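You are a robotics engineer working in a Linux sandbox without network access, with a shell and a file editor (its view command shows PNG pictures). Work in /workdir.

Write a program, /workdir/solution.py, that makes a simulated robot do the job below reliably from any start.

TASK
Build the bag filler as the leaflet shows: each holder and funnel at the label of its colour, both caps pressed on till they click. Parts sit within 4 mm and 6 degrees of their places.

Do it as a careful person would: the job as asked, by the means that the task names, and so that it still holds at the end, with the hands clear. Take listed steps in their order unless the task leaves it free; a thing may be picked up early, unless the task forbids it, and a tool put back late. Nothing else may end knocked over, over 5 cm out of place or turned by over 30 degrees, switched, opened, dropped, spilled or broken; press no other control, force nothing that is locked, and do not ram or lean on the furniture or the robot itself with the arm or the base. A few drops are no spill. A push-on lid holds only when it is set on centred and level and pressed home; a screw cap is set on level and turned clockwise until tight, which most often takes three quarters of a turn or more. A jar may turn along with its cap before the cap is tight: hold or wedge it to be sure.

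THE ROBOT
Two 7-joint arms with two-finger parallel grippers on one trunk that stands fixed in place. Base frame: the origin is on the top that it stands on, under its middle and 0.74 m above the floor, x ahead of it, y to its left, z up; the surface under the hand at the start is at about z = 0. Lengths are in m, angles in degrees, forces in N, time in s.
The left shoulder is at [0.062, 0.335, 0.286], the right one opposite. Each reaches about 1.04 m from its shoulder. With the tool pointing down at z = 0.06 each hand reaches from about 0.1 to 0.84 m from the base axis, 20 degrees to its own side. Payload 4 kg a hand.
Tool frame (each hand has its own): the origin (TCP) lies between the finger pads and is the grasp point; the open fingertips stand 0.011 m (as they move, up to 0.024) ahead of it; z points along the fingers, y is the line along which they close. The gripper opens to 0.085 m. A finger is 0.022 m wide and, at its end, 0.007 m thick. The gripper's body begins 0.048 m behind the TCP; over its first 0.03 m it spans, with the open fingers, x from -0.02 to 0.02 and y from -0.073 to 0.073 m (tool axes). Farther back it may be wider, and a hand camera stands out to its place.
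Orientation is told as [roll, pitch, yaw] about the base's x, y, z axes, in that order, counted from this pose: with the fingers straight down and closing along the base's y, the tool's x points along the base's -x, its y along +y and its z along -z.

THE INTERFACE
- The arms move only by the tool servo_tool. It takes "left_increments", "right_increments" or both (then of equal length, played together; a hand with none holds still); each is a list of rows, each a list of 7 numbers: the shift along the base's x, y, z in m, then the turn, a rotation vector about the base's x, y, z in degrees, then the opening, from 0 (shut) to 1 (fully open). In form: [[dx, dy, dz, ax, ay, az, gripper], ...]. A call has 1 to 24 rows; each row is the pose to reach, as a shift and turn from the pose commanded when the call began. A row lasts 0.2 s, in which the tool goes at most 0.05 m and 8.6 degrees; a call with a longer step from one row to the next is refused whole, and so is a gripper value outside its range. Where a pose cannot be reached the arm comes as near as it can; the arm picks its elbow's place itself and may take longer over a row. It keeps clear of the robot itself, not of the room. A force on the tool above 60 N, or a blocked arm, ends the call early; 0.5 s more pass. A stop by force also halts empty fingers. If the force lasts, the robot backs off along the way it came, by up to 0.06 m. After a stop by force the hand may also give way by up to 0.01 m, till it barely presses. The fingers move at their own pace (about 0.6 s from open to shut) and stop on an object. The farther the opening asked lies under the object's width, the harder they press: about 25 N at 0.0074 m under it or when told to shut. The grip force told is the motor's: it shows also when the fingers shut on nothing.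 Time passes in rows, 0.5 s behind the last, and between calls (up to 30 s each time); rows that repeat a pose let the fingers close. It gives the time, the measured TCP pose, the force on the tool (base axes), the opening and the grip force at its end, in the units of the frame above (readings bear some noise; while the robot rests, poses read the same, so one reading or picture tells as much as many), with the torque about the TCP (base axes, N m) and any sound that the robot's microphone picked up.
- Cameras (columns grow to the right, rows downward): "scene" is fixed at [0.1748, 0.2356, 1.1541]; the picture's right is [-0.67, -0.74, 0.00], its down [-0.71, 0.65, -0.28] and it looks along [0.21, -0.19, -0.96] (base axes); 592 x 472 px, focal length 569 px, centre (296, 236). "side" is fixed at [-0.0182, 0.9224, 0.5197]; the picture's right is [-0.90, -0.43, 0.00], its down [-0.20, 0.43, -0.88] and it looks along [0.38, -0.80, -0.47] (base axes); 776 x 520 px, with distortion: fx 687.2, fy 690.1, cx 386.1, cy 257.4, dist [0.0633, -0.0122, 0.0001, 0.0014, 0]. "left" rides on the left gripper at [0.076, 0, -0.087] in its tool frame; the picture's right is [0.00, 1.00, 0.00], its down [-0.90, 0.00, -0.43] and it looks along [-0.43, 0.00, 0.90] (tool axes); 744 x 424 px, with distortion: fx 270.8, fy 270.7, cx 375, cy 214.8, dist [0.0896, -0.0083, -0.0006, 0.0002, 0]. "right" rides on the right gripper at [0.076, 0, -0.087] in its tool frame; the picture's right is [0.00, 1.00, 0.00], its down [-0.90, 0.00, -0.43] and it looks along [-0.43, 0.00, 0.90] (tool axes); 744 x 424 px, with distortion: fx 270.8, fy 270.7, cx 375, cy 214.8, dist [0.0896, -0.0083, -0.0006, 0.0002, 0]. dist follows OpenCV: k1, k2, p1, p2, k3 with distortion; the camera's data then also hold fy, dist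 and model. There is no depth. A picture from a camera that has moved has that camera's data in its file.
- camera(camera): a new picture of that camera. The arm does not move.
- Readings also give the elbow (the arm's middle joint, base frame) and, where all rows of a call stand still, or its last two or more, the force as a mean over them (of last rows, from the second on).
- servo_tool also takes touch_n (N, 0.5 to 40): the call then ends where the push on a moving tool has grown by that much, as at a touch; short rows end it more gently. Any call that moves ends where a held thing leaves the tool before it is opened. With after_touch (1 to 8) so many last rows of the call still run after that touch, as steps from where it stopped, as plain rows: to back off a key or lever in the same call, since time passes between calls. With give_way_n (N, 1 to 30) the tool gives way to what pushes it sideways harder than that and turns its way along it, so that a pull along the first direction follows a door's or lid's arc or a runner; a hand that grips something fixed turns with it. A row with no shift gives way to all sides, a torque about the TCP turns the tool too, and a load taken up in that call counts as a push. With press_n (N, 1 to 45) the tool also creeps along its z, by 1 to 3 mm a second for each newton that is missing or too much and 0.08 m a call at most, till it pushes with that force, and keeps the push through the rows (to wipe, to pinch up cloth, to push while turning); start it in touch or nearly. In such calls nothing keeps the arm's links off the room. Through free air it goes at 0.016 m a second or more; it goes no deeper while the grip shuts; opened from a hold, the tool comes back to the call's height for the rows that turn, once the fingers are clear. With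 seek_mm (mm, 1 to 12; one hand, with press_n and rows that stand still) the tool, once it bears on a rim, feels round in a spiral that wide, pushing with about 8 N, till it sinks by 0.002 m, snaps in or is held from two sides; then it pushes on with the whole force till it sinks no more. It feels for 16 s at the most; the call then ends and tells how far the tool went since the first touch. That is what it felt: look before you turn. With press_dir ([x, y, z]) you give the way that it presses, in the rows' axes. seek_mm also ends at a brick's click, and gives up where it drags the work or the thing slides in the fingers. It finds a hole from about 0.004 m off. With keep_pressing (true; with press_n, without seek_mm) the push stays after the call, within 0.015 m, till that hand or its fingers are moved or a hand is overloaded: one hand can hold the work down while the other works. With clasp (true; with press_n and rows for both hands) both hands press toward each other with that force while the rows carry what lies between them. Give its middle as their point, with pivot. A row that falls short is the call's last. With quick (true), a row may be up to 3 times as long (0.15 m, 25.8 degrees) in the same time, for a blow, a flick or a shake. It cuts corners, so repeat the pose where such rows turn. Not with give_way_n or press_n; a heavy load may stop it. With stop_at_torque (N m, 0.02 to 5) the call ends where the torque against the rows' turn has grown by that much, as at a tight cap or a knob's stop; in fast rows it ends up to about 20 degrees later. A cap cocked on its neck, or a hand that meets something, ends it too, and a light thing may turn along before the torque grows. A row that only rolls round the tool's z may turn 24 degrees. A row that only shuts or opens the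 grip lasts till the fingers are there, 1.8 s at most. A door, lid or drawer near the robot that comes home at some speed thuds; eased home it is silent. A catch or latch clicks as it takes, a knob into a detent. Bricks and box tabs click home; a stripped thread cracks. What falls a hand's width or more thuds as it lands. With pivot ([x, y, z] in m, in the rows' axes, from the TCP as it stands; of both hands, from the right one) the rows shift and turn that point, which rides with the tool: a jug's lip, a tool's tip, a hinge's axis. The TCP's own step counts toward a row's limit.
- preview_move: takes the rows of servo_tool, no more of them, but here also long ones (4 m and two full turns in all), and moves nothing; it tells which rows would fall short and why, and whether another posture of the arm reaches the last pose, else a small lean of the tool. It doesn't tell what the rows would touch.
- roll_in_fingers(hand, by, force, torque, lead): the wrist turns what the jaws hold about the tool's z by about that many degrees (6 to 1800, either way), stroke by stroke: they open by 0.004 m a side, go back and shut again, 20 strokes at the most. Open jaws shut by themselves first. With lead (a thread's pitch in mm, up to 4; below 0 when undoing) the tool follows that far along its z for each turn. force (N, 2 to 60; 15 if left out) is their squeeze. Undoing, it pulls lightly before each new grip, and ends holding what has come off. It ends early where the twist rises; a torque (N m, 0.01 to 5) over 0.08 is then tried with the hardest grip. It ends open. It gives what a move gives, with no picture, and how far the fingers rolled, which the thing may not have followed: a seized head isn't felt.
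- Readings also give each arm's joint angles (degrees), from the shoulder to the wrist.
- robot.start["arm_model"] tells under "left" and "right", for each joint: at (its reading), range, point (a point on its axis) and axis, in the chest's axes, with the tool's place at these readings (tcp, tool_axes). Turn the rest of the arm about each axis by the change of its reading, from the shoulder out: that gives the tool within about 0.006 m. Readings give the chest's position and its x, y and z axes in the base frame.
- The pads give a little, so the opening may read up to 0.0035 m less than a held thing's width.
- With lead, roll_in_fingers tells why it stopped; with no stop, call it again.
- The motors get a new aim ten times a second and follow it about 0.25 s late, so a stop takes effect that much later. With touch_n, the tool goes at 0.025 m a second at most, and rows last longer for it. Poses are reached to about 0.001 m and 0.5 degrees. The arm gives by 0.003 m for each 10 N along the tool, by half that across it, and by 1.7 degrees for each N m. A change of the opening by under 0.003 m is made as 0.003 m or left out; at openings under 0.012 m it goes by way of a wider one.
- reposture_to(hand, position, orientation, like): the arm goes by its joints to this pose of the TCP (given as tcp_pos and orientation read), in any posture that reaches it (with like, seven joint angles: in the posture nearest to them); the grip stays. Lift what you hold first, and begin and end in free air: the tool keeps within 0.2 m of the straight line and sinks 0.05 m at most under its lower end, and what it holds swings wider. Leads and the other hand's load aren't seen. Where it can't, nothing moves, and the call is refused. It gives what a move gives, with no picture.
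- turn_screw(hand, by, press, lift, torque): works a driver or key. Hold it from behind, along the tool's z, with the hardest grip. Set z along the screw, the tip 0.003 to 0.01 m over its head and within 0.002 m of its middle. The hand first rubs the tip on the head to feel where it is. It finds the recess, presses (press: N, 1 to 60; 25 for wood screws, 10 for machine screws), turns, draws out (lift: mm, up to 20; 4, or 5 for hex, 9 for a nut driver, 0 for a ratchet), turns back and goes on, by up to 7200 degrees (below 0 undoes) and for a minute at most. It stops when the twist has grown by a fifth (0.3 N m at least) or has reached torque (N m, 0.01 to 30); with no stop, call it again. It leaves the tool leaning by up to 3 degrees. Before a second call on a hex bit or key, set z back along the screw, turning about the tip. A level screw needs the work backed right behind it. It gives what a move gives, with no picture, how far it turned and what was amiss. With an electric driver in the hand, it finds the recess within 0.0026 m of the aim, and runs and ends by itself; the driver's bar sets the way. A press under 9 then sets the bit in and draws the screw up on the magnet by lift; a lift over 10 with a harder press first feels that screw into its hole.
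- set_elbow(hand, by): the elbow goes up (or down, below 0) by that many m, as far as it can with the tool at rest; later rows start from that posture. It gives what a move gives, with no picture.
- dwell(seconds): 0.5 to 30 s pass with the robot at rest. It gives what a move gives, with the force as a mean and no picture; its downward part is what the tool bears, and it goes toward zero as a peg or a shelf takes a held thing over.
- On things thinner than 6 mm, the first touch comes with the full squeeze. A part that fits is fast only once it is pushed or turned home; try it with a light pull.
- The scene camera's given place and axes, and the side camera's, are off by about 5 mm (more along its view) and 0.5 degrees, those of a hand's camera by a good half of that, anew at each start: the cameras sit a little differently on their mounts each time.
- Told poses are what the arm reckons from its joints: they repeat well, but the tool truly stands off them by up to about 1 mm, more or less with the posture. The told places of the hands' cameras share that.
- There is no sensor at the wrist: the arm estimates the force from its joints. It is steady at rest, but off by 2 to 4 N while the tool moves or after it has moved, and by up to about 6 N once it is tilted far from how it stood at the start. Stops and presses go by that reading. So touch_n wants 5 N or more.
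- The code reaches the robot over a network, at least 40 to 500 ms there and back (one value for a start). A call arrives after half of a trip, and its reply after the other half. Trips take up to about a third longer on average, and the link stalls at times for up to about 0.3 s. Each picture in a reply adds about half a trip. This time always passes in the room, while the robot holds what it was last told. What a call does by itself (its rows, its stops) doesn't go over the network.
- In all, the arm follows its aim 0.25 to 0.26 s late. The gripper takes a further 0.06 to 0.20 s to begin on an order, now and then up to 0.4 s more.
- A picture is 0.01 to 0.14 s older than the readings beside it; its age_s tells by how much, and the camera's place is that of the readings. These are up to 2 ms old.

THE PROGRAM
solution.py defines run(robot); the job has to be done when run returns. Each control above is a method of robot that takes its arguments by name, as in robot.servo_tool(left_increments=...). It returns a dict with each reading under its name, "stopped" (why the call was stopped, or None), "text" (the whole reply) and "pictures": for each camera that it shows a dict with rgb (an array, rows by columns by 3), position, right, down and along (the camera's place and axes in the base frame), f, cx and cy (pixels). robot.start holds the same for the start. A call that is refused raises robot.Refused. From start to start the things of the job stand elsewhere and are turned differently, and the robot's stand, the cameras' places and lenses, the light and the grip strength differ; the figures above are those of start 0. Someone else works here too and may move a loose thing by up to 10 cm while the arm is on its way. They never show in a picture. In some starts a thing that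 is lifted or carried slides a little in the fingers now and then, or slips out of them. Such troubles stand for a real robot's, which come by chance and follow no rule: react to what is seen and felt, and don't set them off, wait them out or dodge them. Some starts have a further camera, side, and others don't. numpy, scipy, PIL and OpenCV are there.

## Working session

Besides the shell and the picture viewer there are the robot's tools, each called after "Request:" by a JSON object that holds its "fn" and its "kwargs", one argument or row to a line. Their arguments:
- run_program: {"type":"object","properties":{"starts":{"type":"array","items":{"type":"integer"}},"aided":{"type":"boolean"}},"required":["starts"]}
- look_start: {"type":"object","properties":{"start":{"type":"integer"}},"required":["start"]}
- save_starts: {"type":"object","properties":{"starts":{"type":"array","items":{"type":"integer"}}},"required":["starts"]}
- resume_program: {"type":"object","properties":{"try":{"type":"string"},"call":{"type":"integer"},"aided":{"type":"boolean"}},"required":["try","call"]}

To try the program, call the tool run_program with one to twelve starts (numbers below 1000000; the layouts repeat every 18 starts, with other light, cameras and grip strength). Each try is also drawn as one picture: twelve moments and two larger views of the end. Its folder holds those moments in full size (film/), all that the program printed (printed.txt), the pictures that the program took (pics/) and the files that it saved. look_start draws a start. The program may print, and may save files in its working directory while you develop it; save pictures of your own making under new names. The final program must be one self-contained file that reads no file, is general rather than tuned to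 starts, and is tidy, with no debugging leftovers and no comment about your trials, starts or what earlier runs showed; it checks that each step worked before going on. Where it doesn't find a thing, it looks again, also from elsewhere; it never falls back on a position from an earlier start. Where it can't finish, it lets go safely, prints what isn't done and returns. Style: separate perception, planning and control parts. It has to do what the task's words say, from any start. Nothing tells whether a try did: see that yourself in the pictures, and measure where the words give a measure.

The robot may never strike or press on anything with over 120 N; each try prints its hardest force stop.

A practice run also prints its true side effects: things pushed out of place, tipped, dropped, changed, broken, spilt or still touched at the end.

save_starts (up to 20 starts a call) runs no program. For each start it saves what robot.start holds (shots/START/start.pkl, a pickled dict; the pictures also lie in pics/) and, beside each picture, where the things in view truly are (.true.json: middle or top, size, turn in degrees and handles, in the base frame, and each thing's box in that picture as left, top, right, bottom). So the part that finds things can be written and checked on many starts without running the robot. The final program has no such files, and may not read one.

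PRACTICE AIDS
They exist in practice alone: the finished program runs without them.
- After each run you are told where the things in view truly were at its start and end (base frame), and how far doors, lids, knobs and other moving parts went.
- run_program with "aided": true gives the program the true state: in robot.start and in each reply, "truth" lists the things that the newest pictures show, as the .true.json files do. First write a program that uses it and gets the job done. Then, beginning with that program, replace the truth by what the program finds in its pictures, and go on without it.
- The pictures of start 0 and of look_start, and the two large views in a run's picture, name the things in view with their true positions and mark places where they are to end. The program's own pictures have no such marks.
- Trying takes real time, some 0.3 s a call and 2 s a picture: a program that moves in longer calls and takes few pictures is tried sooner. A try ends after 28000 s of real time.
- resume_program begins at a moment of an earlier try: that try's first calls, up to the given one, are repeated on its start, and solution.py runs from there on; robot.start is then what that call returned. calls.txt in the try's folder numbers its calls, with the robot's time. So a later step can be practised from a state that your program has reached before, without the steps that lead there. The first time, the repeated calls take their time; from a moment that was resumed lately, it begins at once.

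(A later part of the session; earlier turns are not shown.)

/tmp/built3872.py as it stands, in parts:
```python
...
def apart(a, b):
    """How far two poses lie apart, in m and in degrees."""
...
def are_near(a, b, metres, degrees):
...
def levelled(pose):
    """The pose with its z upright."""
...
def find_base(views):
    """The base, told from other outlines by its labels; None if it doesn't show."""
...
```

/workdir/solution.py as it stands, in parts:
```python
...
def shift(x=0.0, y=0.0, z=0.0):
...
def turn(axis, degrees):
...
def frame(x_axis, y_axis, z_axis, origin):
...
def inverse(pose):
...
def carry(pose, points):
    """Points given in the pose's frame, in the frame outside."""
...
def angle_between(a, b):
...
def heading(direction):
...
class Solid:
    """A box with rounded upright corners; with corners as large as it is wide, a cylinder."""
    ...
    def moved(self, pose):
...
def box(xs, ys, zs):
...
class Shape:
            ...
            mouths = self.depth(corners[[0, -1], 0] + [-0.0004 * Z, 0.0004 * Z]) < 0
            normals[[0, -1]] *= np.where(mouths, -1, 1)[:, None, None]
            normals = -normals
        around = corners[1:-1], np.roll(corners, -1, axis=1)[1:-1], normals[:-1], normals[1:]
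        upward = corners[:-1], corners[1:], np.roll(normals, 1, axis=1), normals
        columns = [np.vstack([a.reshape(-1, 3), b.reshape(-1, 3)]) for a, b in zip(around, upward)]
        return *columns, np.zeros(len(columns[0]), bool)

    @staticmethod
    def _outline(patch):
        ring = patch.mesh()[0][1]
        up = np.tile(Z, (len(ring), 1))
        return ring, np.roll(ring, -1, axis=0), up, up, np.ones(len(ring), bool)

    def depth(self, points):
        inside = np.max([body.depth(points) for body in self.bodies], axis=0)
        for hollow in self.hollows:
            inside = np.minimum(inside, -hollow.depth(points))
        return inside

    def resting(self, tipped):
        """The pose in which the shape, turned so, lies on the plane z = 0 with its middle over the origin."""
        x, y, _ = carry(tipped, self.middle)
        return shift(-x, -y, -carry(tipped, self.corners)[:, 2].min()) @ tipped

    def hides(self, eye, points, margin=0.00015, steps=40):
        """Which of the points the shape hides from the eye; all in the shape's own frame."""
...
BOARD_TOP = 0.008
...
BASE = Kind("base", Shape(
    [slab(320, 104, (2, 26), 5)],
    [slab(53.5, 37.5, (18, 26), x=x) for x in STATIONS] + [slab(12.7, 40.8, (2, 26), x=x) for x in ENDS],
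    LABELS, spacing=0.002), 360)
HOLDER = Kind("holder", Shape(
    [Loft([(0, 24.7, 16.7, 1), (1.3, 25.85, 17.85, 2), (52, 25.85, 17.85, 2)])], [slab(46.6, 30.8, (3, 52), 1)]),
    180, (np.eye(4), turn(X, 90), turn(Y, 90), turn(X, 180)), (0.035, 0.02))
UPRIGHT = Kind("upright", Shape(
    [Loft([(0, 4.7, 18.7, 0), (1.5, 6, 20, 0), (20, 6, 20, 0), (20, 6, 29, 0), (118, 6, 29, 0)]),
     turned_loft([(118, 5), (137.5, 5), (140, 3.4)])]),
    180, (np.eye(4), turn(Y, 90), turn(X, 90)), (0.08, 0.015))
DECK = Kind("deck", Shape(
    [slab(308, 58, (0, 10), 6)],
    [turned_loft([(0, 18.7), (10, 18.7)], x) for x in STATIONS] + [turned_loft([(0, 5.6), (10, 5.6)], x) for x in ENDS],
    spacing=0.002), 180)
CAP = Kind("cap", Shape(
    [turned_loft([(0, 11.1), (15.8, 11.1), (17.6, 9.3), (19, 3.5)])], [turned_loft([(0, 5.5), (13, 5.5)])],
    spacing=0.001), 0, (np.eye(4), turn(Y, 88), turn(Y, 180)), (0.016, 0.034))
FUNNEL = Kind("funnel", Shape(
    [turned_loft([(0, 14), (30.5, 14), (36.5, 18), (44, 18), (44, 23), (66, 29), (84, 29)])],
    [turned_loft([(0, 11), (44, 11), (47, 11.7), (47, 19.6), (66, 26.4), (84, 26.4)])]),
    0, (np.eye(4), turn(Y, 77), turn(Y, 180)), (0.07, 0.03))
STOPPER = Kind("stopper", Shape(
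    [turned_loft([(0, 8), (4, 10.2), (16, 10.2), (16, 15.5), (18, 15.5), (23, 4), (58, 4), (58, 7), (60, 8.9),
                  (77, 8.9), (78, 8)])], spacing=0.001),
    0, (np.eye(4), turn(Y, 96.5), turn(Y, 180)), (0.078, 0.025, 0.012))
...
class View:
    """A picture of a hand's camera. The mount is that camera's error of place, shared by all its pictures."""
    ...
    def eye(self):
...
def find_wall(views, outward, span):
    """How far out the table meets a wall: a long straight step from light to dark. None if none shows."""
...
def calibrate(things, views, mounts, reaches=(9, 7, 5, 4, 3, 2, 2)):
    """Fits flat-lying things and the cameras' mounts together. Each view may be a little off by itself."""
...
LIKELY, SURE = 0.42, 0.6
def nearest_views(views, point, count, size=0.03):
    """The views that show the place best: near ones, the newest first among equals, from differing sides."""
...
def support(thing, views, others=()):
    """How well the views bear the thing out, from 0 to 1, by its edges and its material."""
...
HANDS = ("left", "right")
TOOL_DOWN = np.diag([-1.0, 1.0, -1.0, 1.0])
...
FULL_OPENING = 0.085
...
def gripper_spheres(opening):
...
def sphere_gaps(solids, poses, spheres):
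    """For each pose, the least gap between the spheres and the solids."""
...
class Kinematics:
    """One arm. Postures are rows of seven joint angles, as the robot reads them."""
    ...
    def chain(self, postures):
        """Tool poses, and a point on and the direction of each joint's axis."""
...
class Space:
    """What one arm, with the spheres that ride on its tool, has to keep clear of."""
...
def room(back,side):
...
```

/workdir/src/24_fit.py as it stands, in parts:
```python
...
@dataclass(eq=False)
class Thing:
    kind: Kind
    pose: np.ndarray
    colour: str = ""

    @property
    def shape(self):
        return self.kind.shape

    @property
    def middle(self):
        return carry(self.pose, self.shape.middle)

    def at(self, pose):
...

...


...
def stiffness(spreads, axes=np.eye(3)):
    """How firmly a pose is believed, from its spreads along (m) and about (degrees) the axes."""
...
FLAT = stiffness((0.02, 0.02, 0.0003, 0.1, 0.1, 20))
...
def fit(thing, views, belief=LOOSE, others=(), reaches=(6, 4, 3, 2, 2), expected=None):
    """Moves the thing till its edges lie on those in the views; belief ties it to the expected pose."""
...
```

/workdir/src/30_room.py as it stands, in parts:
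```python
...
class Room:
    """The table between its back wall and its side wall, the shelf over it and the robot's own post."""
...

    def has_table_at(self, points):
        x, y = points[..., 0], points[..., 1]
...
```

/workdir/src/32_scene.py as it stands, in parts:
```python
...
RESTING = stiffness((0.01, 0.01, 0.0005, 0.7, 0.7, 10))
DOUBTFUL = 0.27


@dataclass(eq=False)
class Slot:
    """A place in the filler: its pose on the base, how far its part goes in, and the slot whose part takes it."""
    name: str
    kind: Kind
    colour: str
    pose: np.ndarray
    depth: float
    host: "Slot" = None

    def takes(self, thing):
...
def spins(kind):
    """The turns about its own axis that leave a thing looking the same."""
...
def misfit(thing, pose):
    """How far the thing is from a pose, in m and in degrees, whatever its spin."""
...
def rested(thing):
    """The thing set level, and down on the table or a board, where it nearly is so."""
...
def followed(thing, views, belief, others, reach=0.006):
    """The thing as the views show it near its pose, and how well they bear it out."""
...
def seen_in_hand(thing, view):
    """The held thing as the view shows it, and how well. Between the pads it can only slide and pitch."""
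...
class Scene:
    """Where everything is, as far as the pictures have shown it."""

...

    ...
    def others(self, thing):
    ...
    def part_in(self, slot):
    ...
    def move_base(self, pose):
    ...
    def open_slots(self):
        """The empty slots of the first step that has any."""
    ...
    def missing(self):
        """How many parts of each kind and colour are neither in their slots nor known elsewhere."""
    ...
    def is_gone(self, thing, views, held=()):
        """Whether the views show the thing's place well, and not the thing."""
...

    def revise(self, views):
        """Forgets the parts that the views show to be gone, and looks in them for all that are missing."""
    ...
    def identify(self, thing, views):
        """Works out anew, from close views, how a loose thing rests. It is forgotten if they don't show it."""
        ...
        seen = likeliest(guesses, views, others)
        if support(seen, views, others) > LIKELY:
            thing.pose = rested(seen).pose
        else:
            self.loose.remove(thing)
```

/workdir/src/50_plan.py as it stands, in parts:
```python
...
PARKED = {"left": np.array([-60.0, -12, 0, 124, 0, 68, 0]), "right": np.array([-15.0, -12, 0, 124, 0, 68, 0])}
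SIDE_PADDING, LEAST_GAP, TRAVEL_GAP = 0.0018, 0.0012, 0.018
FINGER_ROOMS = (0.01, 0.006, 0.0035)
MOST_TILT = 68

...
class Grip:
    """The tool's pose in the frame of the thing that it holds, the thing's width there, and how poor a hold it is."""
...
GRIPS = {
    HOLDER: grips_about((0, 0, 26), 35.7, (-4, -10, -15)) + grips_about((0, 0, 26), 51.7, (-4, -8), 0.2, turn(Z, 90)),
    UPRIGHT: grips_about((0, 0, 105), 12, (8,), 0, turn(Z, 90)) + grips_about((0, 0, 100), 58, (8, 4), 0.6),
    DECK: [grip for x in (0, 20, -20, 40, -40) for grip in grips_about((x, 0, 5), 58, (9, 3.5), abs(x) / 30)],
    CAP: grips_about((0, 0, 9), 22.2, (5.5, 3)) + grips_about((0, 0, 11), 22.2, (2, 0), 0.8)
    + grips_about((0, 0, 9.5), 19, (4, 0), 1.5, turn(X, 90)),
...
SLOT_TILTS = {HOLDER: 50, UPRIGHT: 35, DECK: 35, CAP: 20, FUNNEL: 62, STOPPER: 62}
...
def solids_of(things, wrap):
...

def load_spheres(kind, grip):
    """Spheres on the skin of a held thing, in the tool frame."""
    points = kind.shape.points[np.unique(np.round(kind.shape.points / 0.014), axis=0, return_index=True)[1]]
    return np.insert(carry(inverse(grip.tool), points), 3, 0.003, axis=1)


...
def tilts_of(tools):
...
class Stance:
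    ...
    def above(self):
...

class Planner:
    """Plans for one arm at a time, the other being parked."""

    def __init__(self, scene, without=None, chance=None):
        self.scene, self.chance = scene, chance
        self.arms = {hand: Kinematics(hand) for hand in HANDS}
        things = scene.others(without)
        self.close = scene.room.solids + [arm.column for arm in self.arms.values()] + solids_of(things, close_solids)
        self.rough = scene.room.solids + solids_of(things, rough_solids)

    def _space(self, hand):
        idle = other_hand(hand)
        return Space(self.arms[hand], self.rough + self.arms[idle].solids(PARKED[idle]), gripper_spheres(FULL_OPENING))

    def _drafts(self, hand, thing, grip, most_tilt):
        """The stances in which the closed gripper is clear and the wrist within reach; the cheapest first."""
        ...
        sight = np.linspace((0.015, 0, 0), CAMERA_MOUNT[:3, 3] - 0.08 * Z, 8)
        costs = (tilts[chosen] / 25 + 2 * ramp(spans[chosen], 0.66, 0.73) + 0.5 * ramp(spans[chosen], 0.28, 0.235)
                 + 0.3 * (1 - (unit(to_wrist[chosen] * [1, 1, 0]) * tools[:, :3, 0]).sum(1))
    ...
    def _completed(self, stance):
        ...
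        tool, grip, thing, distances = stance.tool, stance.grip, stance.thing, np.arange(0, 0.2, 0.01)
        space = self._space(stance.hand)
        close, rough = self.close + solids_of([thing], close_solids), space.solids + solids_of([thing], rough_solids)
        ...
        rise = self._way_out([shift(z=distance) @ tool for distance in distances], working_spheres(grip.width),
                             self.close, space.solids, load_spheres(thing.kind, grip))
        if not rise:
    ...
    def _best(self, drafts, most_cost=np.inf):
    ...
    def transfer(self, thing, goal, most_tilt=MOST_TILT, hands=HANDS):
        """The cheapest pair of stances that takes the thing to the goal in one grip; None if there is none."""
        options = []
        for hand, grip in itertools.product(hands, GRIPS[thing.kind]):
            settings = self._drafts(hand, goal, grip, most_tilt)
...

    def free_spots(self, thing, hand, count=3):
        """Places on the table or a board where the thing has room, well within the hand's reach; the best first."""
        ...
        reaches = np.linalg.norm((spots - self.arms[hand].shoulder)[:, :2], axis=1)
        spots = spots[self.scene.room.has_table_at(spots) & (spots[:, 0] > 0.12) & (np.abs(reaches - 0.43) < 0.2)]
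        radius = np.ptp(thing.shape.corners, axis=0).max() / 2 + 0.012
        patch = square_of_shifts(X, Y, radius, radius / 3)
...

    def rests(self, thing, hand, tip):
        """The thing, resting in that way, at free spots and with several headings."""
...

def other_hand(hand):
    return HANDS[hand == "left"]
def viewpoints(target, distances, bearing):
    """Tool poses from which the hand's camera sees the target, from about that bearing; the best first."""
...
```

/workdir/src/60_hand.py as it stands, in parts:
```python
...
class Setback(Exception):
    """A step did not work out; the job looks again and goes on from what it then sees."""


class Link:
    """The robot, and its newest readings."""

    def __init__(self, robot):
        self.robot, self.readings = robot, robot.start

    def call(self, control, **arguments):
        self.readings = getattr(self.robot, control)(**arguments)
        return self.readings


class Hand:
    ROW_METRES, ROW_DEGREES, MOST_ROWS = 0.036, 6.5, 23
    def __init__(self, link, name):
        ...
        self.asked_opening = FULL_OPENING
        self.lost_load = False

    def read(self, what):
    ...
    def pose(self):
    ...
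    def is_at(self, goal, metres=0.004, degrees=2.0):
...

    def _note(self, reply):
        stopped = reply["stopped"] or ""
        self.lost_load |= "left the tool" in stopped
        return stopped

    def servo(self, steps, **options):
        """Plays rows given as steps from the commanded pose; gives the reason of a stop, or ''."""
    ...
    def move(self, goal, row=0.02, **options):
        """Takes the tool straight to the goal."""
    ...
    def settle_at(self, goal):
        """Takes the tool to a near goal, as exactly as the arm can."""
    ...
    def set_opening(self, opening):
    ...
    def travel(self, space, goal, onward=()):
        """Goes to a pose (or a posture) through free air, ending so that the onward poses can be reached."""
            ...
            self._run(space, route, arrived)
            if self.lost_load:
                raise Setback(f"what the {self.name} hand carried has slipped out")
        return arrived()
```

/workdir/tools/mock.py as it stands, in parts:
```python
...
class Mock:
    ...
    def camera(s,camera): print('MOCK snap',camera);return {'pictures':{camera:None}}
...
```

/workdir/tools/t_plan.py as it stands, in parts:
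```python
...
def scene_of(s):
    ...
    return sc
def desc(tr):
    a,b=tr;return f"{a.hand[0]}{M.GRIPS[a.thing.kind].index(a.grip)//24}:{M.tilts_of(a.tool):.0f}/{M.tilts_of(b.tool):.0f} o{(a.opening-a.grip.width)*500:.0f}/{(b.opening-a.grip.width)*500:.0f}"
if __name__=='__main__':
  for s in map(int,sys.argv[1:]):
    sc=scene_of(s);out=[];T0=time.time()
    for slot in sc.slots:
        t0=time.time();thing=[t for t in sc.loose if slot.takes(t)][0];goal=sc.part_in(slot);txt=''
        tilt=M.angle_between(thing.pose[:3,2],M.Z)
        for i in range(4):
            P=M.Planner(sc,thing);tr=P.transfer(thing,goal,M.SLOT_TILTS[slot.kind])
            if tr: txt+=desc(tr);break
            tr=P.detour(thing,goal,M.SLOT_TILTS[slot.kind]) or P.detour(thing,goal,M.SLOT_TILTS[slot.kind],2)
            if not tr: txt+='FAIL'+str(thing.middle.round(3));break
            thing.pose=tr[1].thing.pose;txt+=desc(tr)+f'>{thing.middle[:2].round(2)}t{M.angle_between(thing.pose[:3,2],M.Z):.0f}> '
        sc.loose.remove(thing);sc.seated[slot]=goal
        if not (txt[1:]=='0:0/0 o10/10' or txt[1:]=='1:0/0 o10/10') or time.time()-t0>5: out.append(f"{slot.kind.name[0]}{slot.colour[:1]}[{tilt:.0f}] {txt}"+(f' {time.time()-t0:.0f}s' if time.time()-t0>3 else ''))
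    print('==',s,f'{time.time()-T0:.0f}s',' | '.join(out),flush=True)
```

```bash
cd /workdir && python3 - <<'E'
p='src/50_plan.py';s=open(p).read()
s=s.replace('''    def __init__(self, scene, without=None, chance=None):
        self.scene, self.chance = scene, chance
        self.arms = {hand: Kinematics(hand) for hand in HANDS}
        things = scene.others(without)
        self.close = scene.room.solids + [arm.column for arm in self.arms.values()] + solids_of(things, close_solids)
        self.rough = scene.room.solids + solids_of(things, rough_solids)

    def _space(self, hand):
        idle = other_hand(hand)
        return Space(self.arms[hand], self.rough + self.arms[idle].solids(PARKED[idle]), gripper_spheres(FULL_OPENING))
''','''    def __init__(self, scene, without=(), chance=None):
        self.room, self.chance = scene.room, chance
        self.arms = {hand: Kinematics(hand) for hand in HANDS}
        things = [thing for thing in scene.things if thing not in without]
        self.close = self.room.solids + [arm.column for arm in self.arms.values()] + solids_of(things, close_solids)
        rough = self.room.solids + solids_of(things, rough_solids)
        self.spaces = {hand: Space(self.arms[hand], rough + self.arms[idle].solids(PARKED[idle]), gripper_spheres(0))
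                       for hand, idle in itertools.permutations(HANDS)}
''')
s=s.replace("space = self._space(stance.hand)","space = self.spaces[stance.hand]").replace("self.scene.room.has","self.room.has")
old=s[s.index("        options = []\n"):s.index("    def free_spots")]
new='''        def bound(grip):
            return grip.cost + sum(tilts_of(end.pose @ spins(end.kind) @ grip.tool).min() for end in (thing, goal)) / TILT_UNIT

        best, least = None, np.inf
        for grip, hand in itertools.product(sorted(GRIPS[thing.kind], key=bound), hands):
            settings = bound(grip) < least - 0.3 and self._drafts(hand, goal, grip, most_tilt)
            takings = settings and self._drafts(hand, thing, grip, MOST_TILT)
            taking = takings and self._best(takings, least - grip.cost - settings[0].cost)
            setting = taking and self._best(settings, least - grip.cost - taking.cost)
            if setting:
                best, least = Transfer(thing, taking, setting), grip.cost + taking.cost + setting.cost
        return best

'''
s=s.replace(old,new).replace("tilts[chosen] / 25","tilts[chosen] / TILT_UNIT").replace("MOST_TILT = 68","MOST_TILT, TILT_UNIT = 68, 20")
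s=s.replace('''class Planner:''','''@dataclass
class Transfer:
    """One thing, taken and set down in one grip: into a slot or, without one, at a free spot."""
    thing: Thing
    taking: Stance
    setting: Stance
    slot: Slot = None


class Planner:''').replace("Transfer(thing, taking, setting)","Transfer(thing, taking, setting)")
s=s.replace('''    def free_spots(self, thing, hand, count=3):''','''    def free_spots(self, thing, hand, shunned, count=3):''')
s=s.replace('''        radius = np.ptp(thing.shape.corners''','''        spots = spots[np.linalg.norm(spots - shunned, axis=1) > 0.2] if shunned is not None else spots
        radius = np.ptp(thing.shape.corners''')
old=s[s.index("    def rests(self"):s.index("def other_hand")]
new='''    def rests(self, thing, hand, shunned=None):
        """The thing at free spots, with several headings: standing at first, then lying."""
        spots = self.free_spots(thing, hand, shunned)
        for tip, spot in itertools.product(thing.kind.tips[:2], spots):
            for yaw in range(0, (thing.kind.period or 1) if tip[2, 2] > 0.9 else 360, 45):
                yield thing.at(shift(*spot) @ turn(Z, yaw) @ thing.shape.resting(tip))

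    def asides(self, thing, shunned=None):
        """Transfers of the thing to free spots."""
        for hand in sorted(HANDS, key=lambda hand: np.linalg.norm(self.arms[hand].shoulder - thing.middle)):
            if any(self._best(self._drafts(hand, thing, grip, MOST_TILT)) for grip in GRIPS[thing.kind]):
                yield from filter(None, (self.transfer(thing, rest, hands=[hand]) for rest in self.rests(thing, hand, shunned)))

    def towards(self, thing, goal, stops):
        """The first transfer of a way that takes the thing into its slot, at the goal, with so many stops between."""
        if not stops:
            return self.transfer(thing, goal, SLOT_TILTS[thing.kind])
        firsts = itertools.islice(self.asides(thing), 30 if stops == 1 else 3)
        return next((first for first in firsts if self.towards(first.setting.thing, goal, stops - 1)), None)


def next_transfer(scene, chance=None):
    """What to move next: a part into an open slot, else on its way there, else a neighbour out of a part's way."""
    pairs = [(thing, slot) for slot in scene.open_slots() for thing in scene.loose if slot.takes(thing)]
    pairs.sort(key=lambda pair: (pair[0].pose[2, 2] < 0.99, np.linalg.norm(pair[0].middle - scene.part_in(pair[1]).middle)))
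    if chance:
        chance.shuffle(pairs)
    for stops, (thing, slot) in itertools.product(range(3), pairs):
        transfer = Planner(scene, [thing], chance).towards(thing, scene.part_in(slot), stops)
        if transfer:
            return transfer if stops else replace(transfer, slot=slot)
    for thing, _ in pairs:
        for neighbour in sorted(scene.loose, key=lambda other: np.linalg.norm(other.middle - thing.middle))[1:]:
            if np.linalg.norm(neighbour.middle - thing.middle) < 0.18:
                for transfer in Planner(scene, [neighbour], chance).asides(neighbour, thing.middle):
                    return transfer
    return None


'''
s=s.replace(old,new)
open(p,'w').write(s)

p='tools/t_plan.py';s=open(p).read()
s=s[:s.index("def desc")]+'''def desc(tr):
    a,b=tr.taking,tr.setting;return f"{a.hand[0]}{M.GRIPS[a.thing.kind].index(a.grip)//24}:{M.tilts_of(a.tool):.0f}/{M.tilts_of(b.tool):.0f}"+(f" o{(a.opening-a.grip.width)*500:.0f}/{(b.opening-a.grip.width)*500:.0f}" if min(a.opening,b.opening)-a.grip.width<0.019 else '')
if __name__=='__main__':
  for s in map(int,sys.argv[1:]):
    sc=scene_of(s);out=[];T0=time.time()
    for t in sc.loose:
        if (t.kind is M.CAP and t.pose[2,2]<-0.5): t.pose=M.shift(*t.middle[:2],0.008)
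    for i in range(25):
        if not sc.open_slots(): break
        t0=time.time();tr=M.next_transfer(sc)
        if not tr: out.append('FAIL '+sc.open_slots()[0].name);break
        thing=tr.thing;tilt=M.angle_between(thing.pose[:3,2],M.Z);txt=desc(tr);thing.pose=tr.setting.thing.pose
        if tr.slot: sc.loose.remove(thing);sc.seated[tr.slot]=thing
        else: txt+=f'>{thing.middle[:2].round(2)}t{M.angle_between(thing.pose[:3,2],M.Z):.0f}'
        if txt[2:]!=':0/0' or time.time()-t0>3: out.append(f"{thing.kind.name[0]}{thing.colour[:1]}[{tilt:.0f}] {txt}"+(f' {time.time()-t0:.0f}s' if time.time()-t0>3 else ''))
    print('==',s,f'{time.time()-T0:.0f}s',' | '.join(out),flush=True)
'''
open(p,'w').write(s)
E
cat > src/70_job.py <<'E'


# ======================================================================================================
# Control: looking and getting about
# ======================================================================================================

SURVEY = {
    "right": [(0.42, -0.34, 180), (0.42, -0.14, 180), (0.42, 0.06, 180), (0.28, 0.02, 180), (0.28, -0.16, 180),
              (0.28, -0.36, 180), (0.33, -0.36, 90), (0.33, -0.2, 90), (0.33, -0.04, 90)],
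    "left": [(0.42, 0.2, 180), (0.42, 0.45, 180), (0.42, 0.68, 180), (0.28, 0.7, 180), (0.28, 0.48, 180),
             (0.28, 0.24, 180), (0.33, 0.22, 270), (0.33, 0.4, 270), (0.33, 0.58, 270)]}
SURVEY_SHIFTS = ((0, 0, 0), (-0.04, -0.08, 35), (0.07, 0.08, -35))


class Scout:
    """Takes the hands through free air, and keeps the scene up to date from their cameras."""

    def __init__(self, robot):
        self.link = Link(robot)
        self.hands = {name: Hand(self.link, name) for name in HANDS}
        self.mounts = {name: np.eye(4) for name in HANDS}
        self.room = read_room([View(robot.start["pictures"][name], self.mounts[name], FULL_OPENING) for name in HANDS])
        self.scene = None

    def look(self, hand):
        picture = self.link.robot.camera(camera=hand.name)["pictures"][hand.name]
        return View(picture, self.mounts[hand.name], hand.opening)

    def space(self, hand, wary=False):
        """The hand's obstacles. When wary, they cover the whole table as high as a missing part may stand."""
        idle = self.hands[other_hand(hand.name)]
        solids = self.room.solids + idle.arm.solids(idle.posture)
        if self.scene is None:
            solids += self.room.unseen(UPRIGHT.shape.high[2]) + self.room.unseen_leaflet
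        else:
            solids += solids_of(self.scene.things, rough_solids)
            if wary and self.scene.missing():
                solids += self.room.unseen(max(kind.shape.high[2] for kind, _ in self.scene.missing()))
        riders = gripper_spheres(hand.opening)
        return Space(hand.arm, solids, np.vstack([riders, load_spheres(hand.load)]) if hand.load else riders)

    def park(self, hand):
        return hand.travel(self.space(hand, wary=True), PARKED[hand.name])

    def alone(self, name):
        """That hand, with the other arm out of its way."""
        hand, idle = self.hands[name], self.hands[other_hand(name)]
        if not self.park(idle):
            self.park(hand)
            self.park(idle)
        return hand

    def go(self, hand, goal, onward=()):
        if not hand.travel(self.space(hand), goal, onward):
            raise Setback(f"the {hand.name} arm found no way")

    def views_from(self, name, choices):
        """For each list of tool poses, a view from the first that the hand can get to."""
        hand, views = self.alone(name), []
        for poses in choices:
            space = self.space(hand, wary=True)
            free = sphere_gaps(space.solids, poses, space.riders) > TRAVEL_GAP
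            if any(hand.travel(space, pose) for pose in itertools.compress(poses, free)):
                views.append(self.look(hand))
        return views

    def views_of(self, target, distances, bearings=(-50, 50), name=None):
        """Views of a place from several sides, by default with the nearer hand. Bearing 0 looks out from its shoulder."""
        name = name or min(HANDS, key=lambda name: np.linalg.norm(self.hands[name].arm.shoulder - target))
        outward = heading(target - self.hands[name].arm.shoulder)
        return self.views_from(name, [viewpoints(target, distances, outward + bearing) for bearing in bearings])

    def survey(self, count=0):
        """Views of the whole table; with each count from other places."""
        dx, dy, turned = SURVEY_SHIFTS[count % len(SURVEY_SHIFTS)]
        return [view for name, stations in SURVEY.items() for view in self.views_from(name, [
            [shift(x + dx, y + dy, z) @ turn(Z, yaw + turned) @ TOOL_DOWN for z in (0.21, 0.25, 0.29)]
            for x, y, yaw in stations])]

    def explore(self):
        """Finds the room, the base and all parts, and the cameras' true mounts."""
        views, mounts = [], list(self.mounts.values())
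        for count in range(len(SURVEY_SHIFTS)):
            views += self.survey(count)
            self.room = read_room(views)
            base = self.scene.base if self.scene else find_base(views)
            if base:
                calibrate(base, views, mounts)
                self.scene = Scene(self.room, base, views)
                self.scene.revise(views)
                if not self.scene.missing():
                    break
        if self.scene is None:
            raise Setback("the base is nowhere to be seen")
        near = [view for name in HANDS for view in self.views_of(base.middle, (0.2, 0.24, 0.28), (-80, 0, 80), name)]
        calibrate(base, views + near, mounts, (0.006, 0.002))
        self.scene.refit(views + near)

    def search(self, place, count):
        """Looks for what is missing: round the place where it was lost, then all over the table."""
        views = []
        if place is not None:
            views = self.views_of(place * [1, 1, 0], (0.25, 0.29, 0.33, 0.38), (-75, 0, 75))
            self.scene.revise(views)
        if self.scene.missing() or place is None:
            self.scene.revise(views + self.survey(count))

    def inspect(self, thing):
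        """Has a close look at how a loose thing rests."""
        views = self.views_of(thing.middle, (0.17, 0.2, 0.24, 0.28))
        if not views or not self.scene.identify(thing, views):
            raise Setback(f"a {thing.kind.name} is no longer where it was", thing.middle)


# ======================================================================================================
# Control: taking and setting parts
# ======================================================================================================

SQUEEZE, TOUCH = 0.008, 6.0
ENTRY_HEIGHT = 0.007
ENTRY_OFFSETS = ((0, 0), (0, 0), (0.002, 0), (-0.002, 0), (0, 0.002), (0, -0.002))


class Fitter:
    """Carries out transfers, and checks each part of them."""

    def __init__(self, scout):
        self.scout, self.scene = scout, scout.scene

    def carry_out(self, transfer):
        hand = self.scout.alone(transfer.taking.hand)
        self.take(hand, transfer.taking)
        self.put(hand, transfer.setting, transfer.slot)

    def _mind_neighbours(self, view, thing, held=()):
        """Makes sure that the loose things round about are still where they were."""
        for other in self.scene.loose:
            if other is not thing and np.linalg.norm(other.middle - thing.middle) < 0.2 \
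                    and self.scene.is_gone(other, [view], held):
                self.scene.loose.remove(other)
                raise Setback(f"a {other.kind.name} is no longer where it was", other.middle)

    def _sight(self, hand, thing, reach):
        """Brings the pose of the thing under the hand up to date, or finds that it has been moved."""
        view = self.scout.look(hand)
        score, seen = followed(thing, [view], RESTING, self.scene.others(thing))
        if score < (LIKELY if thing.examined else SURE) or misfit(seen, thing.pose)[0] > reach:
            thing.examined = thing.doubted = True
            raise Setback(f"a {thing.kind.name} is not as it was seen before")
        thing.pose = seen.pose
        return view

    def take(self, hand, stance):
        thing, width = stance.thing, stance.grip.width
        self.scout.go(hand, stance.hover, [stance.tool, stance.above])
        hand.set_opening(stance.opening)
        self._mind_neighbours(self._sight(hand, thing, 0.006), thing)
        hand.settle_at(stance.hover)
        try:
            hand.move(stance.tool, row=0.005, touch_n=TOUCH)
            if not hand.is_at(stance.tool, 0.003):
                thing.doubted = True
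                raise Setback(f"the {hand.name} hand met something on its way to a {thing.kind.name}")
            self._sight(hand, thing, 0.003)
            hand.set_opening(max(width - SQUEEZE, 0))
            if not -0.0045 < hand.opening - width < 0.003:
                thing.doubted = True
                raise Setback(f"the {hand.name} hand got no proper hold of a {thing.kind.name}")
        except Setback:
            self._let_go(hand, stance)
            raise
        self.scene.loose.remove(thing)
        hand.load = Load(thing, Grip(inverse(thing.pose) @ hand.pose, width), stance)
        hand.move(shift(z=0.015) @ hand.pose, row=0.005, touch_n=3 * TOUCH)
        hand.move(stance.above)
        hand.check_load()

    def _let_go(self, hand, stance):
        hand.load = None
        hand.set_opening(stance.opening)
        hand.move(hand.pose @ shift(z=-0.02), row=0.005, touch_n=2 * TOUCH)
        hand.move(hand.pose @ shift(z=0.02 - stance.back))

    def _goal_of(self, slot, view, held):
        """Where the slot is, from the view of the part that takes it."""
        host = self.scene.seated.get(slot.host, self.scene.base)
        score, seen = followed(host, [view], STANDING, [*self.scene.others(host), *held])
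        if score < LIKELY:
            raise Setback(f"the place for the {slot.name} is not where it was", host.middle)
        if host is self.scene.base:
            self.scene.move_base(seen.pose)
            return self.scene.part_in(slot)
        host.pose = seen.pose
        return Thing(slot.kind, levelled(host.pose @ inverse(slot.host.pose) @ slot.pose), slot.colour)

    def _lined_up(self, hand, stance, slot, sees_host=True):
        """The stance, set right for how the load sits in the fingers and where the slot is in a new view."""
        view, load = self.scout.look(hand), hand.load
        score, held = seen_in_hand(load.thing.at(hand.pose @ inverse(load.grip.tool)), view)
        if score > DOUBTFUL:
            load.grip = Grip(inverse(held.pose) @ hand.pose, load.grip.width)
        goal = self._goal_of(slot, view, [held]) if slot and sees_host else stance.thing
        if are_near(load.grip.tool, stance.grip.tool, 0.004, 4) and misfit(goal, stance.thing.pose)[0] < 0.006:
            return replace(stance, grip=load.grip, thing=goal)
        stance = Planner(self.scene).setting(hand.name, load.grip, goal)
        if stance is None:
            raise Setback(f"a {goal.kind.name} has slid too far in the fingers")
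        hand.move(shift(z=max(stance.above[2, 3] - hand.pose[2, 3], 0.01)) @ hand.pose)
        self.scout.go(hand, stance.above, [stance.tool, stance.hover])
        return self._lined_up(hand, stance, slot, sees_host)

    def put(self, hand, stance, slot=None):
        thing = hand.load.thing
        if slot and slot.kind is DECK:
            if not any(hand.travel(self.scout.space(hand), stance.above @ shift(y=aside)) for aside in (0.07, -0.07)):
                raise Setback("the base can't be seen past the deck")
            stance = self._lined_up(hand, stance, slot)
        self.scout.go(hand, stance.above, [stance.tool, stance.hover])
        stance = self._lined_up(hand, stance, slot, thing.kind is not DECK)
        if slot:
            stance = self._insert(hand, stance, slot)
        else:
            hand.settle_at(shift(z=ENTRY_HEIGHT) @ stance.tool)
            hand.move(shift(z=-0.001) @ stance.tool, row=0.001, touch_n=TOUCH)
        hand.check_load()
        thing.pose = hand.pose @ inverse(hand.load.grip.tool)
        self._let_go(hand, stance)
        self._confirm(hand, thing, slot)

    def _insert(self, hand, stance, slot):
        entry = shift(z=slot.depth + ENTRY_HEIGHT)
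        for offset in ENTRY_OFFSETS:
            hand.settle_at(entry @ stance.tool)
            stance = self._lined_up(hand, stance, slot, slot.kind is not DECK)
            seat = shift(*offset) @ stance.tool
            hand.settle_at(entry @ seat)
            hand.move(shift(z=-0.001) @ seat, row=0.002, touch_n=TOUCH)
            hand.check_load()
            short = hand.pose[2, 3] - seat[2, 3]
            if 0.0015 < short < slot.depth - 0.003:
                hand.move(shift(z=-0.001 - short) @ hand.pose, row=0.002, touch_n=2 * TOUCH, give_way_n=3)
            if hand.pose[2, 3] - seat[2, 3] < (0.006 if slot.kind is CAP else 0.002):
                if slot.kind is CAP:
                    hand.servo([np.zeros(6)] * 10, press_n=30, press_dir=[0, 0, -1])
                return stance
            hand.move(shift(z=entry[2, 3] + seat[2, 3] - hand.pose[2, 3]) @ hand.pose, row=0.004)
        raise Setback(f"the {slot.name} would not go in")

    def _confirm(self, hand, thing, slot):
        """Sees that the thing has stayed where it was set."""
        view = self.scout.look(hand)
        score, seen = followed(thing, [view], SET_DOWN, self.scene.things)
        thing.pose, thing.doubted = seen.pose, score < LIKELY
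        if slot and score > DOUBTFUL and np.all(np.less(misfit(seen, self.scene.part_in(slot).pose), (0.003, 4))):
            thing.pose = self.scene.part_in(slot).pose
            self.scene.seated[slot] = thing
            return
        self.scene.loose.append(thing if slot else rested(thing))
        if slot:
            thing.doubted = True
            raise Setback(f"the {slot.name} doesn't sit right")

    def unload(self, hand):
        """Sets what the hand holds back where it was taken, or else at a free spot."""
        load, planner = hand.load, Planner(self.scene)
        hand.move(shift(z=0.04) @ hand.pose)
        places = itertools.chain([load.origin.thing], planner.rests(load.thing, hand.name))
        stance = next(filter(None, (planner.setting(hand.name, load.grip, place.at(place.pose)) for place in places)), None)
        if stance:
            self.put(hand, stance)
        else:
            hand.move(shift(z=-0.3) @ hand.pose, row=0.005, touch_n=TOUCH)
            self._let_go(hand, load.origin)


# ======================================================================================================
# Control: the job
# ======================================================================================================

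MOST_SETBACKS, MOST_TRANSFERS = 25, 60


class Job:
    def __init__(self, robot):
        self.scout = Scout(robot)
        self.chance = None
        self.searches = 0

    def advance(self):
        scene, fitter = self.scout.scene, Fitter(self.scout)
        for hand in self.scout.hands.values():
            if hand.load:
                fitter.unload(hand)
        for thing in list(scene.loose):
            odd = thing.pose[2, 2] < 0.995 and not thing.examined and any(slot.takes(thing) for slot in scene.open_slots())
            if odd or thing.doubted:
                self.scout.inspect(thing)
        transfer = next_transfer(scene, self.chance)
        if transfer is None:
            raise Setback(f"there is no way to bring the {scene.open_slots()[0].name} to its place")
        fitter.carry_out(transfer)

    def build(self):
        self.scout.explore()
        scene, setbacks, lost_at = self.scout.scene, 0, None
        for _ in range(MOST_TRANSFERS):
            if not scene.open_slots() or setbacks > MOST_SETBACKS:
                break
            try:
                if scene.missing() and not any(hand.load for hand in self.scout.hands.values()):
                    self.searches += 1
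                    self.scout.search(lost_at, self.searches)
                self.advance()
                self.chance = None
            except Setback as setback:
                print(f"Setback: {setback}.")
                setbacks, lost_at = setbacks + 1, setback.place
                self.chance = np.random.default_rng(setbacks)

    def finish(self):
        for hand in self.scout.hands.values():
            self.scout.park(hand)
        scene = self.scout.scene
        undone = [slot.name for slot in scene.slots if slot not in scene.seated] if scene else ["all parts"]
        print(f"Not in place: {', '.join(undone)}." if undone else "The bag filler is built.")


def run(robot):
    job = Job(robot)
    try:
        job.build()
    except Setback as setback:
        print(f"Giving up: {setback}.")
    job.finish()
E
python3 - <<'E'
p='/workdir/src/50_plan.py';s=open(p).read()
s=s.replace('''def load_spheres(kind, grip):
    """Spheres on the skin of a held thing, in the tool frame."""
    points = kind.shape.points[np.unique(np.round(kind.shape.points / 0.014), axis=0, return_index=True)[1]]
    return np.insert(carry(inverse(grip.tool), points), 3, 0.003, axis=1)
''','''def load_spheres(load):
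    """Spheres on the skin of a held thing, in the tool frame."""
    points = load.thing.shape.points
    points = points[np.unique(np.round(points / 0.014), axis=0, return_index=True)[1]]
    return np.insert(carry(inverse(load.grip.tool), points), 3, 0.003, axis=1)
''').replace("load_spheres(thing.kind, grip)","load_spheres(stance)")
open(p,'w').write(s)

p='/workdir/src/60_hand.py';s=open(p).read()
s=s.replace('''from what it then sees."""

''','''from what it then sees."""

    def __init__(self, reason, place=None):
        super().__init__(reason)
        self.place = place


@dataclass
class Load:
    """What a hand holds, how it holds it, and the stance in which it took it."""
    thing: Thing
    grip: Grip
    origin: Stance

''')
s=s.replace("        self.lost_load = False\n","        self.load = None\n")
s=s.replace('''    def _note(self, reply):
        stopped = reply["stopped"] or ""
        self.lost_load |= "left the tool" in stopped
        return stopped
''','''    def check_load(self):
        if self.load and self.opening < self.load.grip.width - 0.006:
            name, self.load = self.load.thing.kind.name, None
            raise Setback(f"a {name} has slipped out of the {self.name} hand", self.pose[:3, 3])

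    def _note(self, reply):
        self.check_load()
        return reply["stopped"] or ""
''')
s=s.replace('''            if self.lost_load:
                raise Setback(f"what the {self.name} hand carried has slipped out")
''','')
open(p,'w').write(s)

p='/workdir/src/70_job.py';s=open(p).read()
s=s.replace("        hand.check_load()\n","").replace("                short = hand.pose","            short = hand.pose")
open(p,'w').write(s)

p='/workdir/src/24_fit.py';s=open(p).read()
s=s.replace('''class Thing:
    kind: Kind
    pose: np.ndarray
    colour: str = ""
''','''class Thing:
    """A thing and its pose. It is examined once it was seen from near, and doubted while it needs another look."""
    kind: Kind
    pose: np.ndarray
    colour: str = ""
    examined: bool = False
    doubted: bool = False
''')
open(p,'w').write(s)

p='/workdir/src/30_room.py';s=open(p).read()
s=s.replace('''    def has_table_at''','''    @staticmethod
    def unseen(height):
        """The space in which things of that height may stand."""
        return [box((0.05, 0.75), (-0.7, 0.95), (0, BOARD_TOP + height))]

    @property
    def unseen_leaflet(self):
        """The space in which the leaflet may lean."""
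        return [Solid(shift(self.back - 0.11, 0.12, 0.133) @ turn(Y, 36) @ shift(0.05), (0.055, 0.38, 0.165))]

    def has_table_at''')
s+='''

def read_room(views):
    """The room as the views show it; a wall that doesn't show is taken to be as near as it can be."""
    return Room(find_wall(views, X, (0.56, 0.9)) or 0.62, -(find_wall(views, -Y, (0.42, 0.95)) or 0.49))
'''
open(p,'w').write(s)

p='/workdir/src/32_scene.py';s=open(p).read()
s=s.replace('''DOUBTFUL = 0.27''','''STANDING = stiffness((0.005, 0.005, 0.0002, 0.1, 0.1, 2))
SET_DOWN = stiffness((0.003, 0.003, 0.001, 2, 2, 3))
DOUBTFUL = 0.27''')
s=s.replace('''        if support(seen, views, others) > LIKELY:
            thing.pose = rested(seen).pose
        else:
            self.loose.remove(thing)
''','''        thing.pose, thing.examined, thing.doubted = rested(seen).pose, True, False
        if support(seen, views, others) < LIKELY:
            self.loose.remove(thing)
        return thing in self.loose
''')
s=s.replace('''    def revise(self''','''    def refit(self, views):
        """Sets the poses right after the cameras' mounts have been."""
        for thing in self.loose:
            rested(fit(thing, nearest_views(views, thing.middle, 6), others=self.things))
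        for thing in self.fixtures:
            fit(thing, views, FLAT, [self.base])

    def revise(self''')
open(p,'w').write(s)
E
cat > tools/dbg.py <<'E'


# ---------------- development hooks (not part of the final file)
import pickle,time,traceback
_LOG=open('log.txt','w');_VIEWS=[];_S={'truth':[],'n':0,'job':None,'t0':time.time()}
def L(*a): print(*a,file=_LOG,flush=True)
def _mm(v): return np.round(np.asarray(v)*1000,1).tolist()
_KN={'filler base':BASE,'funnel deck':DECK,'locking cap':CAP,'upright':UPRIGHT,'stopper':STOPPER}
def _err(thing):
    c=[t for t in _S['truth'] if (_KN.get(t['name']) or {'holder':HOLDER,'funnel':FUNNEL}.get(t['name'].split()[-1])) is thing.kind]
    if not c: return ''
    t=min(c,key=lambda t:np.linalg.norm(thing.middle-t['centre']))
    return f"err{_mm(thing.middle-t['centre'])} tilt {angle_between(thing.pose[:3,2],Z):.1f}/{t['tilt']}"+(f" dyaw {(heading(thing.pose[:,0])-t['yaw']+90)%180-90:.1f}" if thing.kind.period else '')
_call=Link.call
def _logged(s,c,**a):
    t=s.readings['time'];_S['n']+=1;h=a.get('hand') or ('left' if 'left_increments' in a else 'right')
    try: o=_call(s,c,**a)
    except s.robot.Refused as e: L('   REFUSED',c,str(e)[:200]);raise
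    L('  ',_S['n'],c[:5],h[0],len(a.get(h+'_increments',[])),{k:v for k,v in a.items() if 'incr' not in k and k not in('hand','position','orientation','like')} or '',f"t{o['time']:.0f}",_mm(o[h+'_tcp_pos']),'F',o[h+'_force'],'w',round(o[h+'_grip_width']*1000,1),(o['stopped'] or '')[:60],{k:v for k,v in o.items() if k not in _KEYS and 'allow' not in k and 'mean' not in k and 'stopped' not in k} or '')
    return o
Link.call=_logged
def _look(s,hand):
    o=s.link.robot.camera(camera=hand.name);_S['n']+=1;_S['truth']=o.get('truth') or [];p=o['pictures'][hand.name]
    _VIEWS.append(dict(n=_S['n'],tag=traceback.extract_stack()[-2].name,hand=hand.name,pic={**p,'rgb':cv2.imencode('.png',np.asarray(p['rgb'],np.uint8))[1]},truth=o.get('truth'),w=hand.opening,tool=hand.pose,mount=s.mounts[hand.name].copy(),
        things=[(t.kind.name,t.pose.copy(),t.colour) for t in s.scene.things] if s.scene else [],load=hand.load and (hand.load.thing.kind.name,hand.pose@inverse(hand.load.grip.tool),hand.load.thing.colour)))
    L('  ',_S['n'],'LOOK',hand.name[0],'view',len(_VIEWS)-1,_VIEWS[-1]['tag'])
    return View(p,s.mounts[hand.name],hand.opening)
Scout.look=_look
def _wrap(name):
    f=globals()[name]
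    def g(thing,*a,**k):
        sc,seen=f(thing,*a,**k);L('     ',name,thing.kind.name,round(float(sc),2),'moved',_mm(seen.middle-thing.middle),round(apart(seen.pose,thing.pose)[1],1),_err(seen));return sc,seen
    globals()[name]=g
_wrap('followed');_wrap('seen_in_hand')
_nt=next_transfer
def next_transfer(scene,chance=None):
    t0=time.process_time();tr=_nt(scene,chance)
    if tr: a,b=tr.taking,tr.setting;L('PLAN call',_S['n'],tr.thing.colour,tr.thing.kind.name,tr.thing.middle.round(3),'->',tr.slot.name if tr.slot else b.thing.middle.round(3),a.hand,'grip',GRIPS[a.thing.kind].index(a.grip)//24,f"tilts {tilts_of(a.tool):.0f}/{tilts_of(b.tool):.0f} cpu {time.process_time()-t0:.0f} real {time.time()-_S['t0']:.0f}")
    return tr
_si=Setback.__init__
def _si2(s,r,place=None): _si(s,r,place);L('SETBACK',r)
Setback.__init__=_si2
_run=run
def run(robot):
    global _KEYS
    _KEYS=set(robot.start)
    try: _run(robot)
    finally:
        pickle.dump(_VIEWS,open('views.pkl','wb'));print('calls',_S['n'],'views',len(_VIEWS),'cpu',round(time.process_time()),'real',round(time.time()-_S['t0']))
E
cat > tools/build.sh <<'E'
#!/bin/bash
cd /workdir; if [ "$1" = final ]; then cat src/*.py > solution.py; else cat src/*.py tools/dbg.py $1 > solution.py; fi; python3 -m py_compile solution.py && wc -l solution.py
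E
chmod +x tools/build.sh; tools/build.sh; sed -n '/def _insert/,/would not go in/p' src/70_job.py
export OMP_NUM_THREADS=1; timeout 500 python3 tools/t_plan.py 0 1 2 3 4 5 6 7 8 > /tmp/a.txt 2>&1 & timeout 500 python3 tools/t_plan.py 9 10 11 12 14 15 16 13 17 > /tmp/b.txt 2>&1; wait; cat /tmp/a.txt /tmp/b.txt
```

```text
2230 solution.py
    def _insert(self, hand, stance, slot):
        entry = shift(z=slot.depth + ENTRY_HEIGHT)
        for offset in ENTRY_OFFSETS:
            hand.settle_at(entry @ stance.tool)
            stance = self._lined_up(hand, stance, slot, slot.kind is not DECK)
            seat = shift(*offset) @ stance.tool
            hand.settle_at(entry @ seat)
            hand.move(shift(z=-0.001) @ seat, row=0.002, touch_n=TOUCH)
            short = hand.pose[2, 3] - seat[2, 3]
            if 0.0015 < short < slot.depth - 0.003:
                hand.move(shift(z=-0.001 - short) @ hand.pose, row=0.002, touch_n=2 * TOUCH, give_way_n=3)
            if hand.pose[2, 3] - seat[2, 3] < (0.006 if slot.kind is CAP else 0.002):
                if slot.kind is CAP:
                    hand.servo([np.zeros(6)] * 10, press_n=30, press_dir=[0, 0, -1])
                return stance
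            hand.move(shift(z=entry[2, 3] + seat[2, 3] - hand.pose[2, 3]) @ hand.pose, row=0.004)
        raise Setback(f"the {slot.name} would not go in")
== 0 8s hg[12] l0:9/15 | hr[15] r0:30/45 | cb[0] l3:15/15 | sw[0] r0:15/15 | sw[0] r0:15/15
== 1 7s cb[0] l1:15/15 | sw[0] r0:15/15 3s
== 2 16s hr[0] r0:15/15 | cb[23] l0:23/0 | sw[0] l0:15/15 5s | sw[0] r0:15/15 4s | sw[97] r1:8/9>[ 0.42 -0.45]t96 5s | sw[96] l3:51/45
== 3 10s hr[0] r0:30/30 | cb[0] l1:15/15 | cb[0] l1:15/15 | sw[0] r0:15/15 | sw[97] r1:7/7>[ 0.37 -0.54]t96 4s | sw[96] r3:37/60
== 4 5s hr[15] r0:17/15 | sw[97] l3:37/60
== 5 18s hg[0] r0:15/15 | hr[91] r3:46/45 | fy[78] r0:18/60>[ 0.4 -0.5]t0 | sw[0] r0:15/15 5s | sw[0] l0:15/15 5s | sw[0] r0:15/15 4s
== 6 3s hg[13] l0:11/15 | hr[16] r0:29/45
== 7 11s hr[0] r0:15/15 | cb[0] l1:15/15 | cb[85] l2:40/45>[0.28 0.64]t0 | fy[77] r1:17/60 o10/6 | sw[0] l0:15/15 5s | sw[0] l0:15/15
== 8 7s hg[0] r3:15/15 | hr[0] r3:15/15 | cb[0] l1:15/15 | sw[0] r0:15/15 4s | sw[0] r0:15/15
== 9 12s ub[0] l0:15/15 | cb[0] l1:15/15 | sw[0] l0:15/15 5s | sw[0] l0:15/15 3s
== 10 11s hg[0] l0:15/15 | hr[11] r0:25/15 | fy[77] r0:17/60 o10/6 | sw[0] r0:15/15 | sw[96] r1:9/9>[ 0.4 -0.5]t96 5s | sw[96] l3:51/45
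== 11 32s hg[0] r0:15/15 | hr[0] r3:15/15 | cb[0] l1:15/15 | sw[0] r0:15/15 | sw[0] r0:15/15 4s | sw[97] r5:38/38>[0.2  0.02]t96 23s | sw[96] l3:37/60
== 12 32s ub[0] l0:15/15 | cb[86] l1:15/2>[0.23 0.67]t88 22s | cb[88] l2:43/45>[0.23 0.67]t0 | sw[0] r0:15/15 6s
== 14 13s sw[0] r0:15/15>[ 0.42 -0.45]t0 3s | hr[0] r0:30/30 | sw[0] r0:15/15 | sw[97] r1:8/9>[ 0.44 -0.42]t96 4s | sw[96] r3:37/60
== 15 12s hy[0] r0:15/15 o3/10 | hg[0] r0:30/30 | sw[0] r0:15/15 4s | sw[0] r0:15/15 3s | sw[0] r0:15/15
== 16 10s hg[4] l0:4/0 | hr[0] r3:15/15 | d[0] l0:0/0 o6/10 | sw[0] l0:15/15 5s | sw[0] r0:30/30
== 13 19s hg[0] l0:15/15 | hr[13] r1:25/15 | cb[0] l1:15/15 | fr[77] r0:2/2>[ 0.42 -0.45]t77 | fr[77] r0:17/60 | sw[0] r0:15/15 7s | sw[0] r0:15/15 5s | sw[0] r0:15/15
== 17 21s hg[0] r3:15/15 | hr[0] r1:15/15 | hy[90] r0:45/45 | fr[77] r0:13/13>[ 0.42 -0.46]t77 | fr[77] r0:17/60 | sw[0] r0:15/15 7s | sw[0] l0:15/15 5s | sw[0] r0:15/15 4s
```

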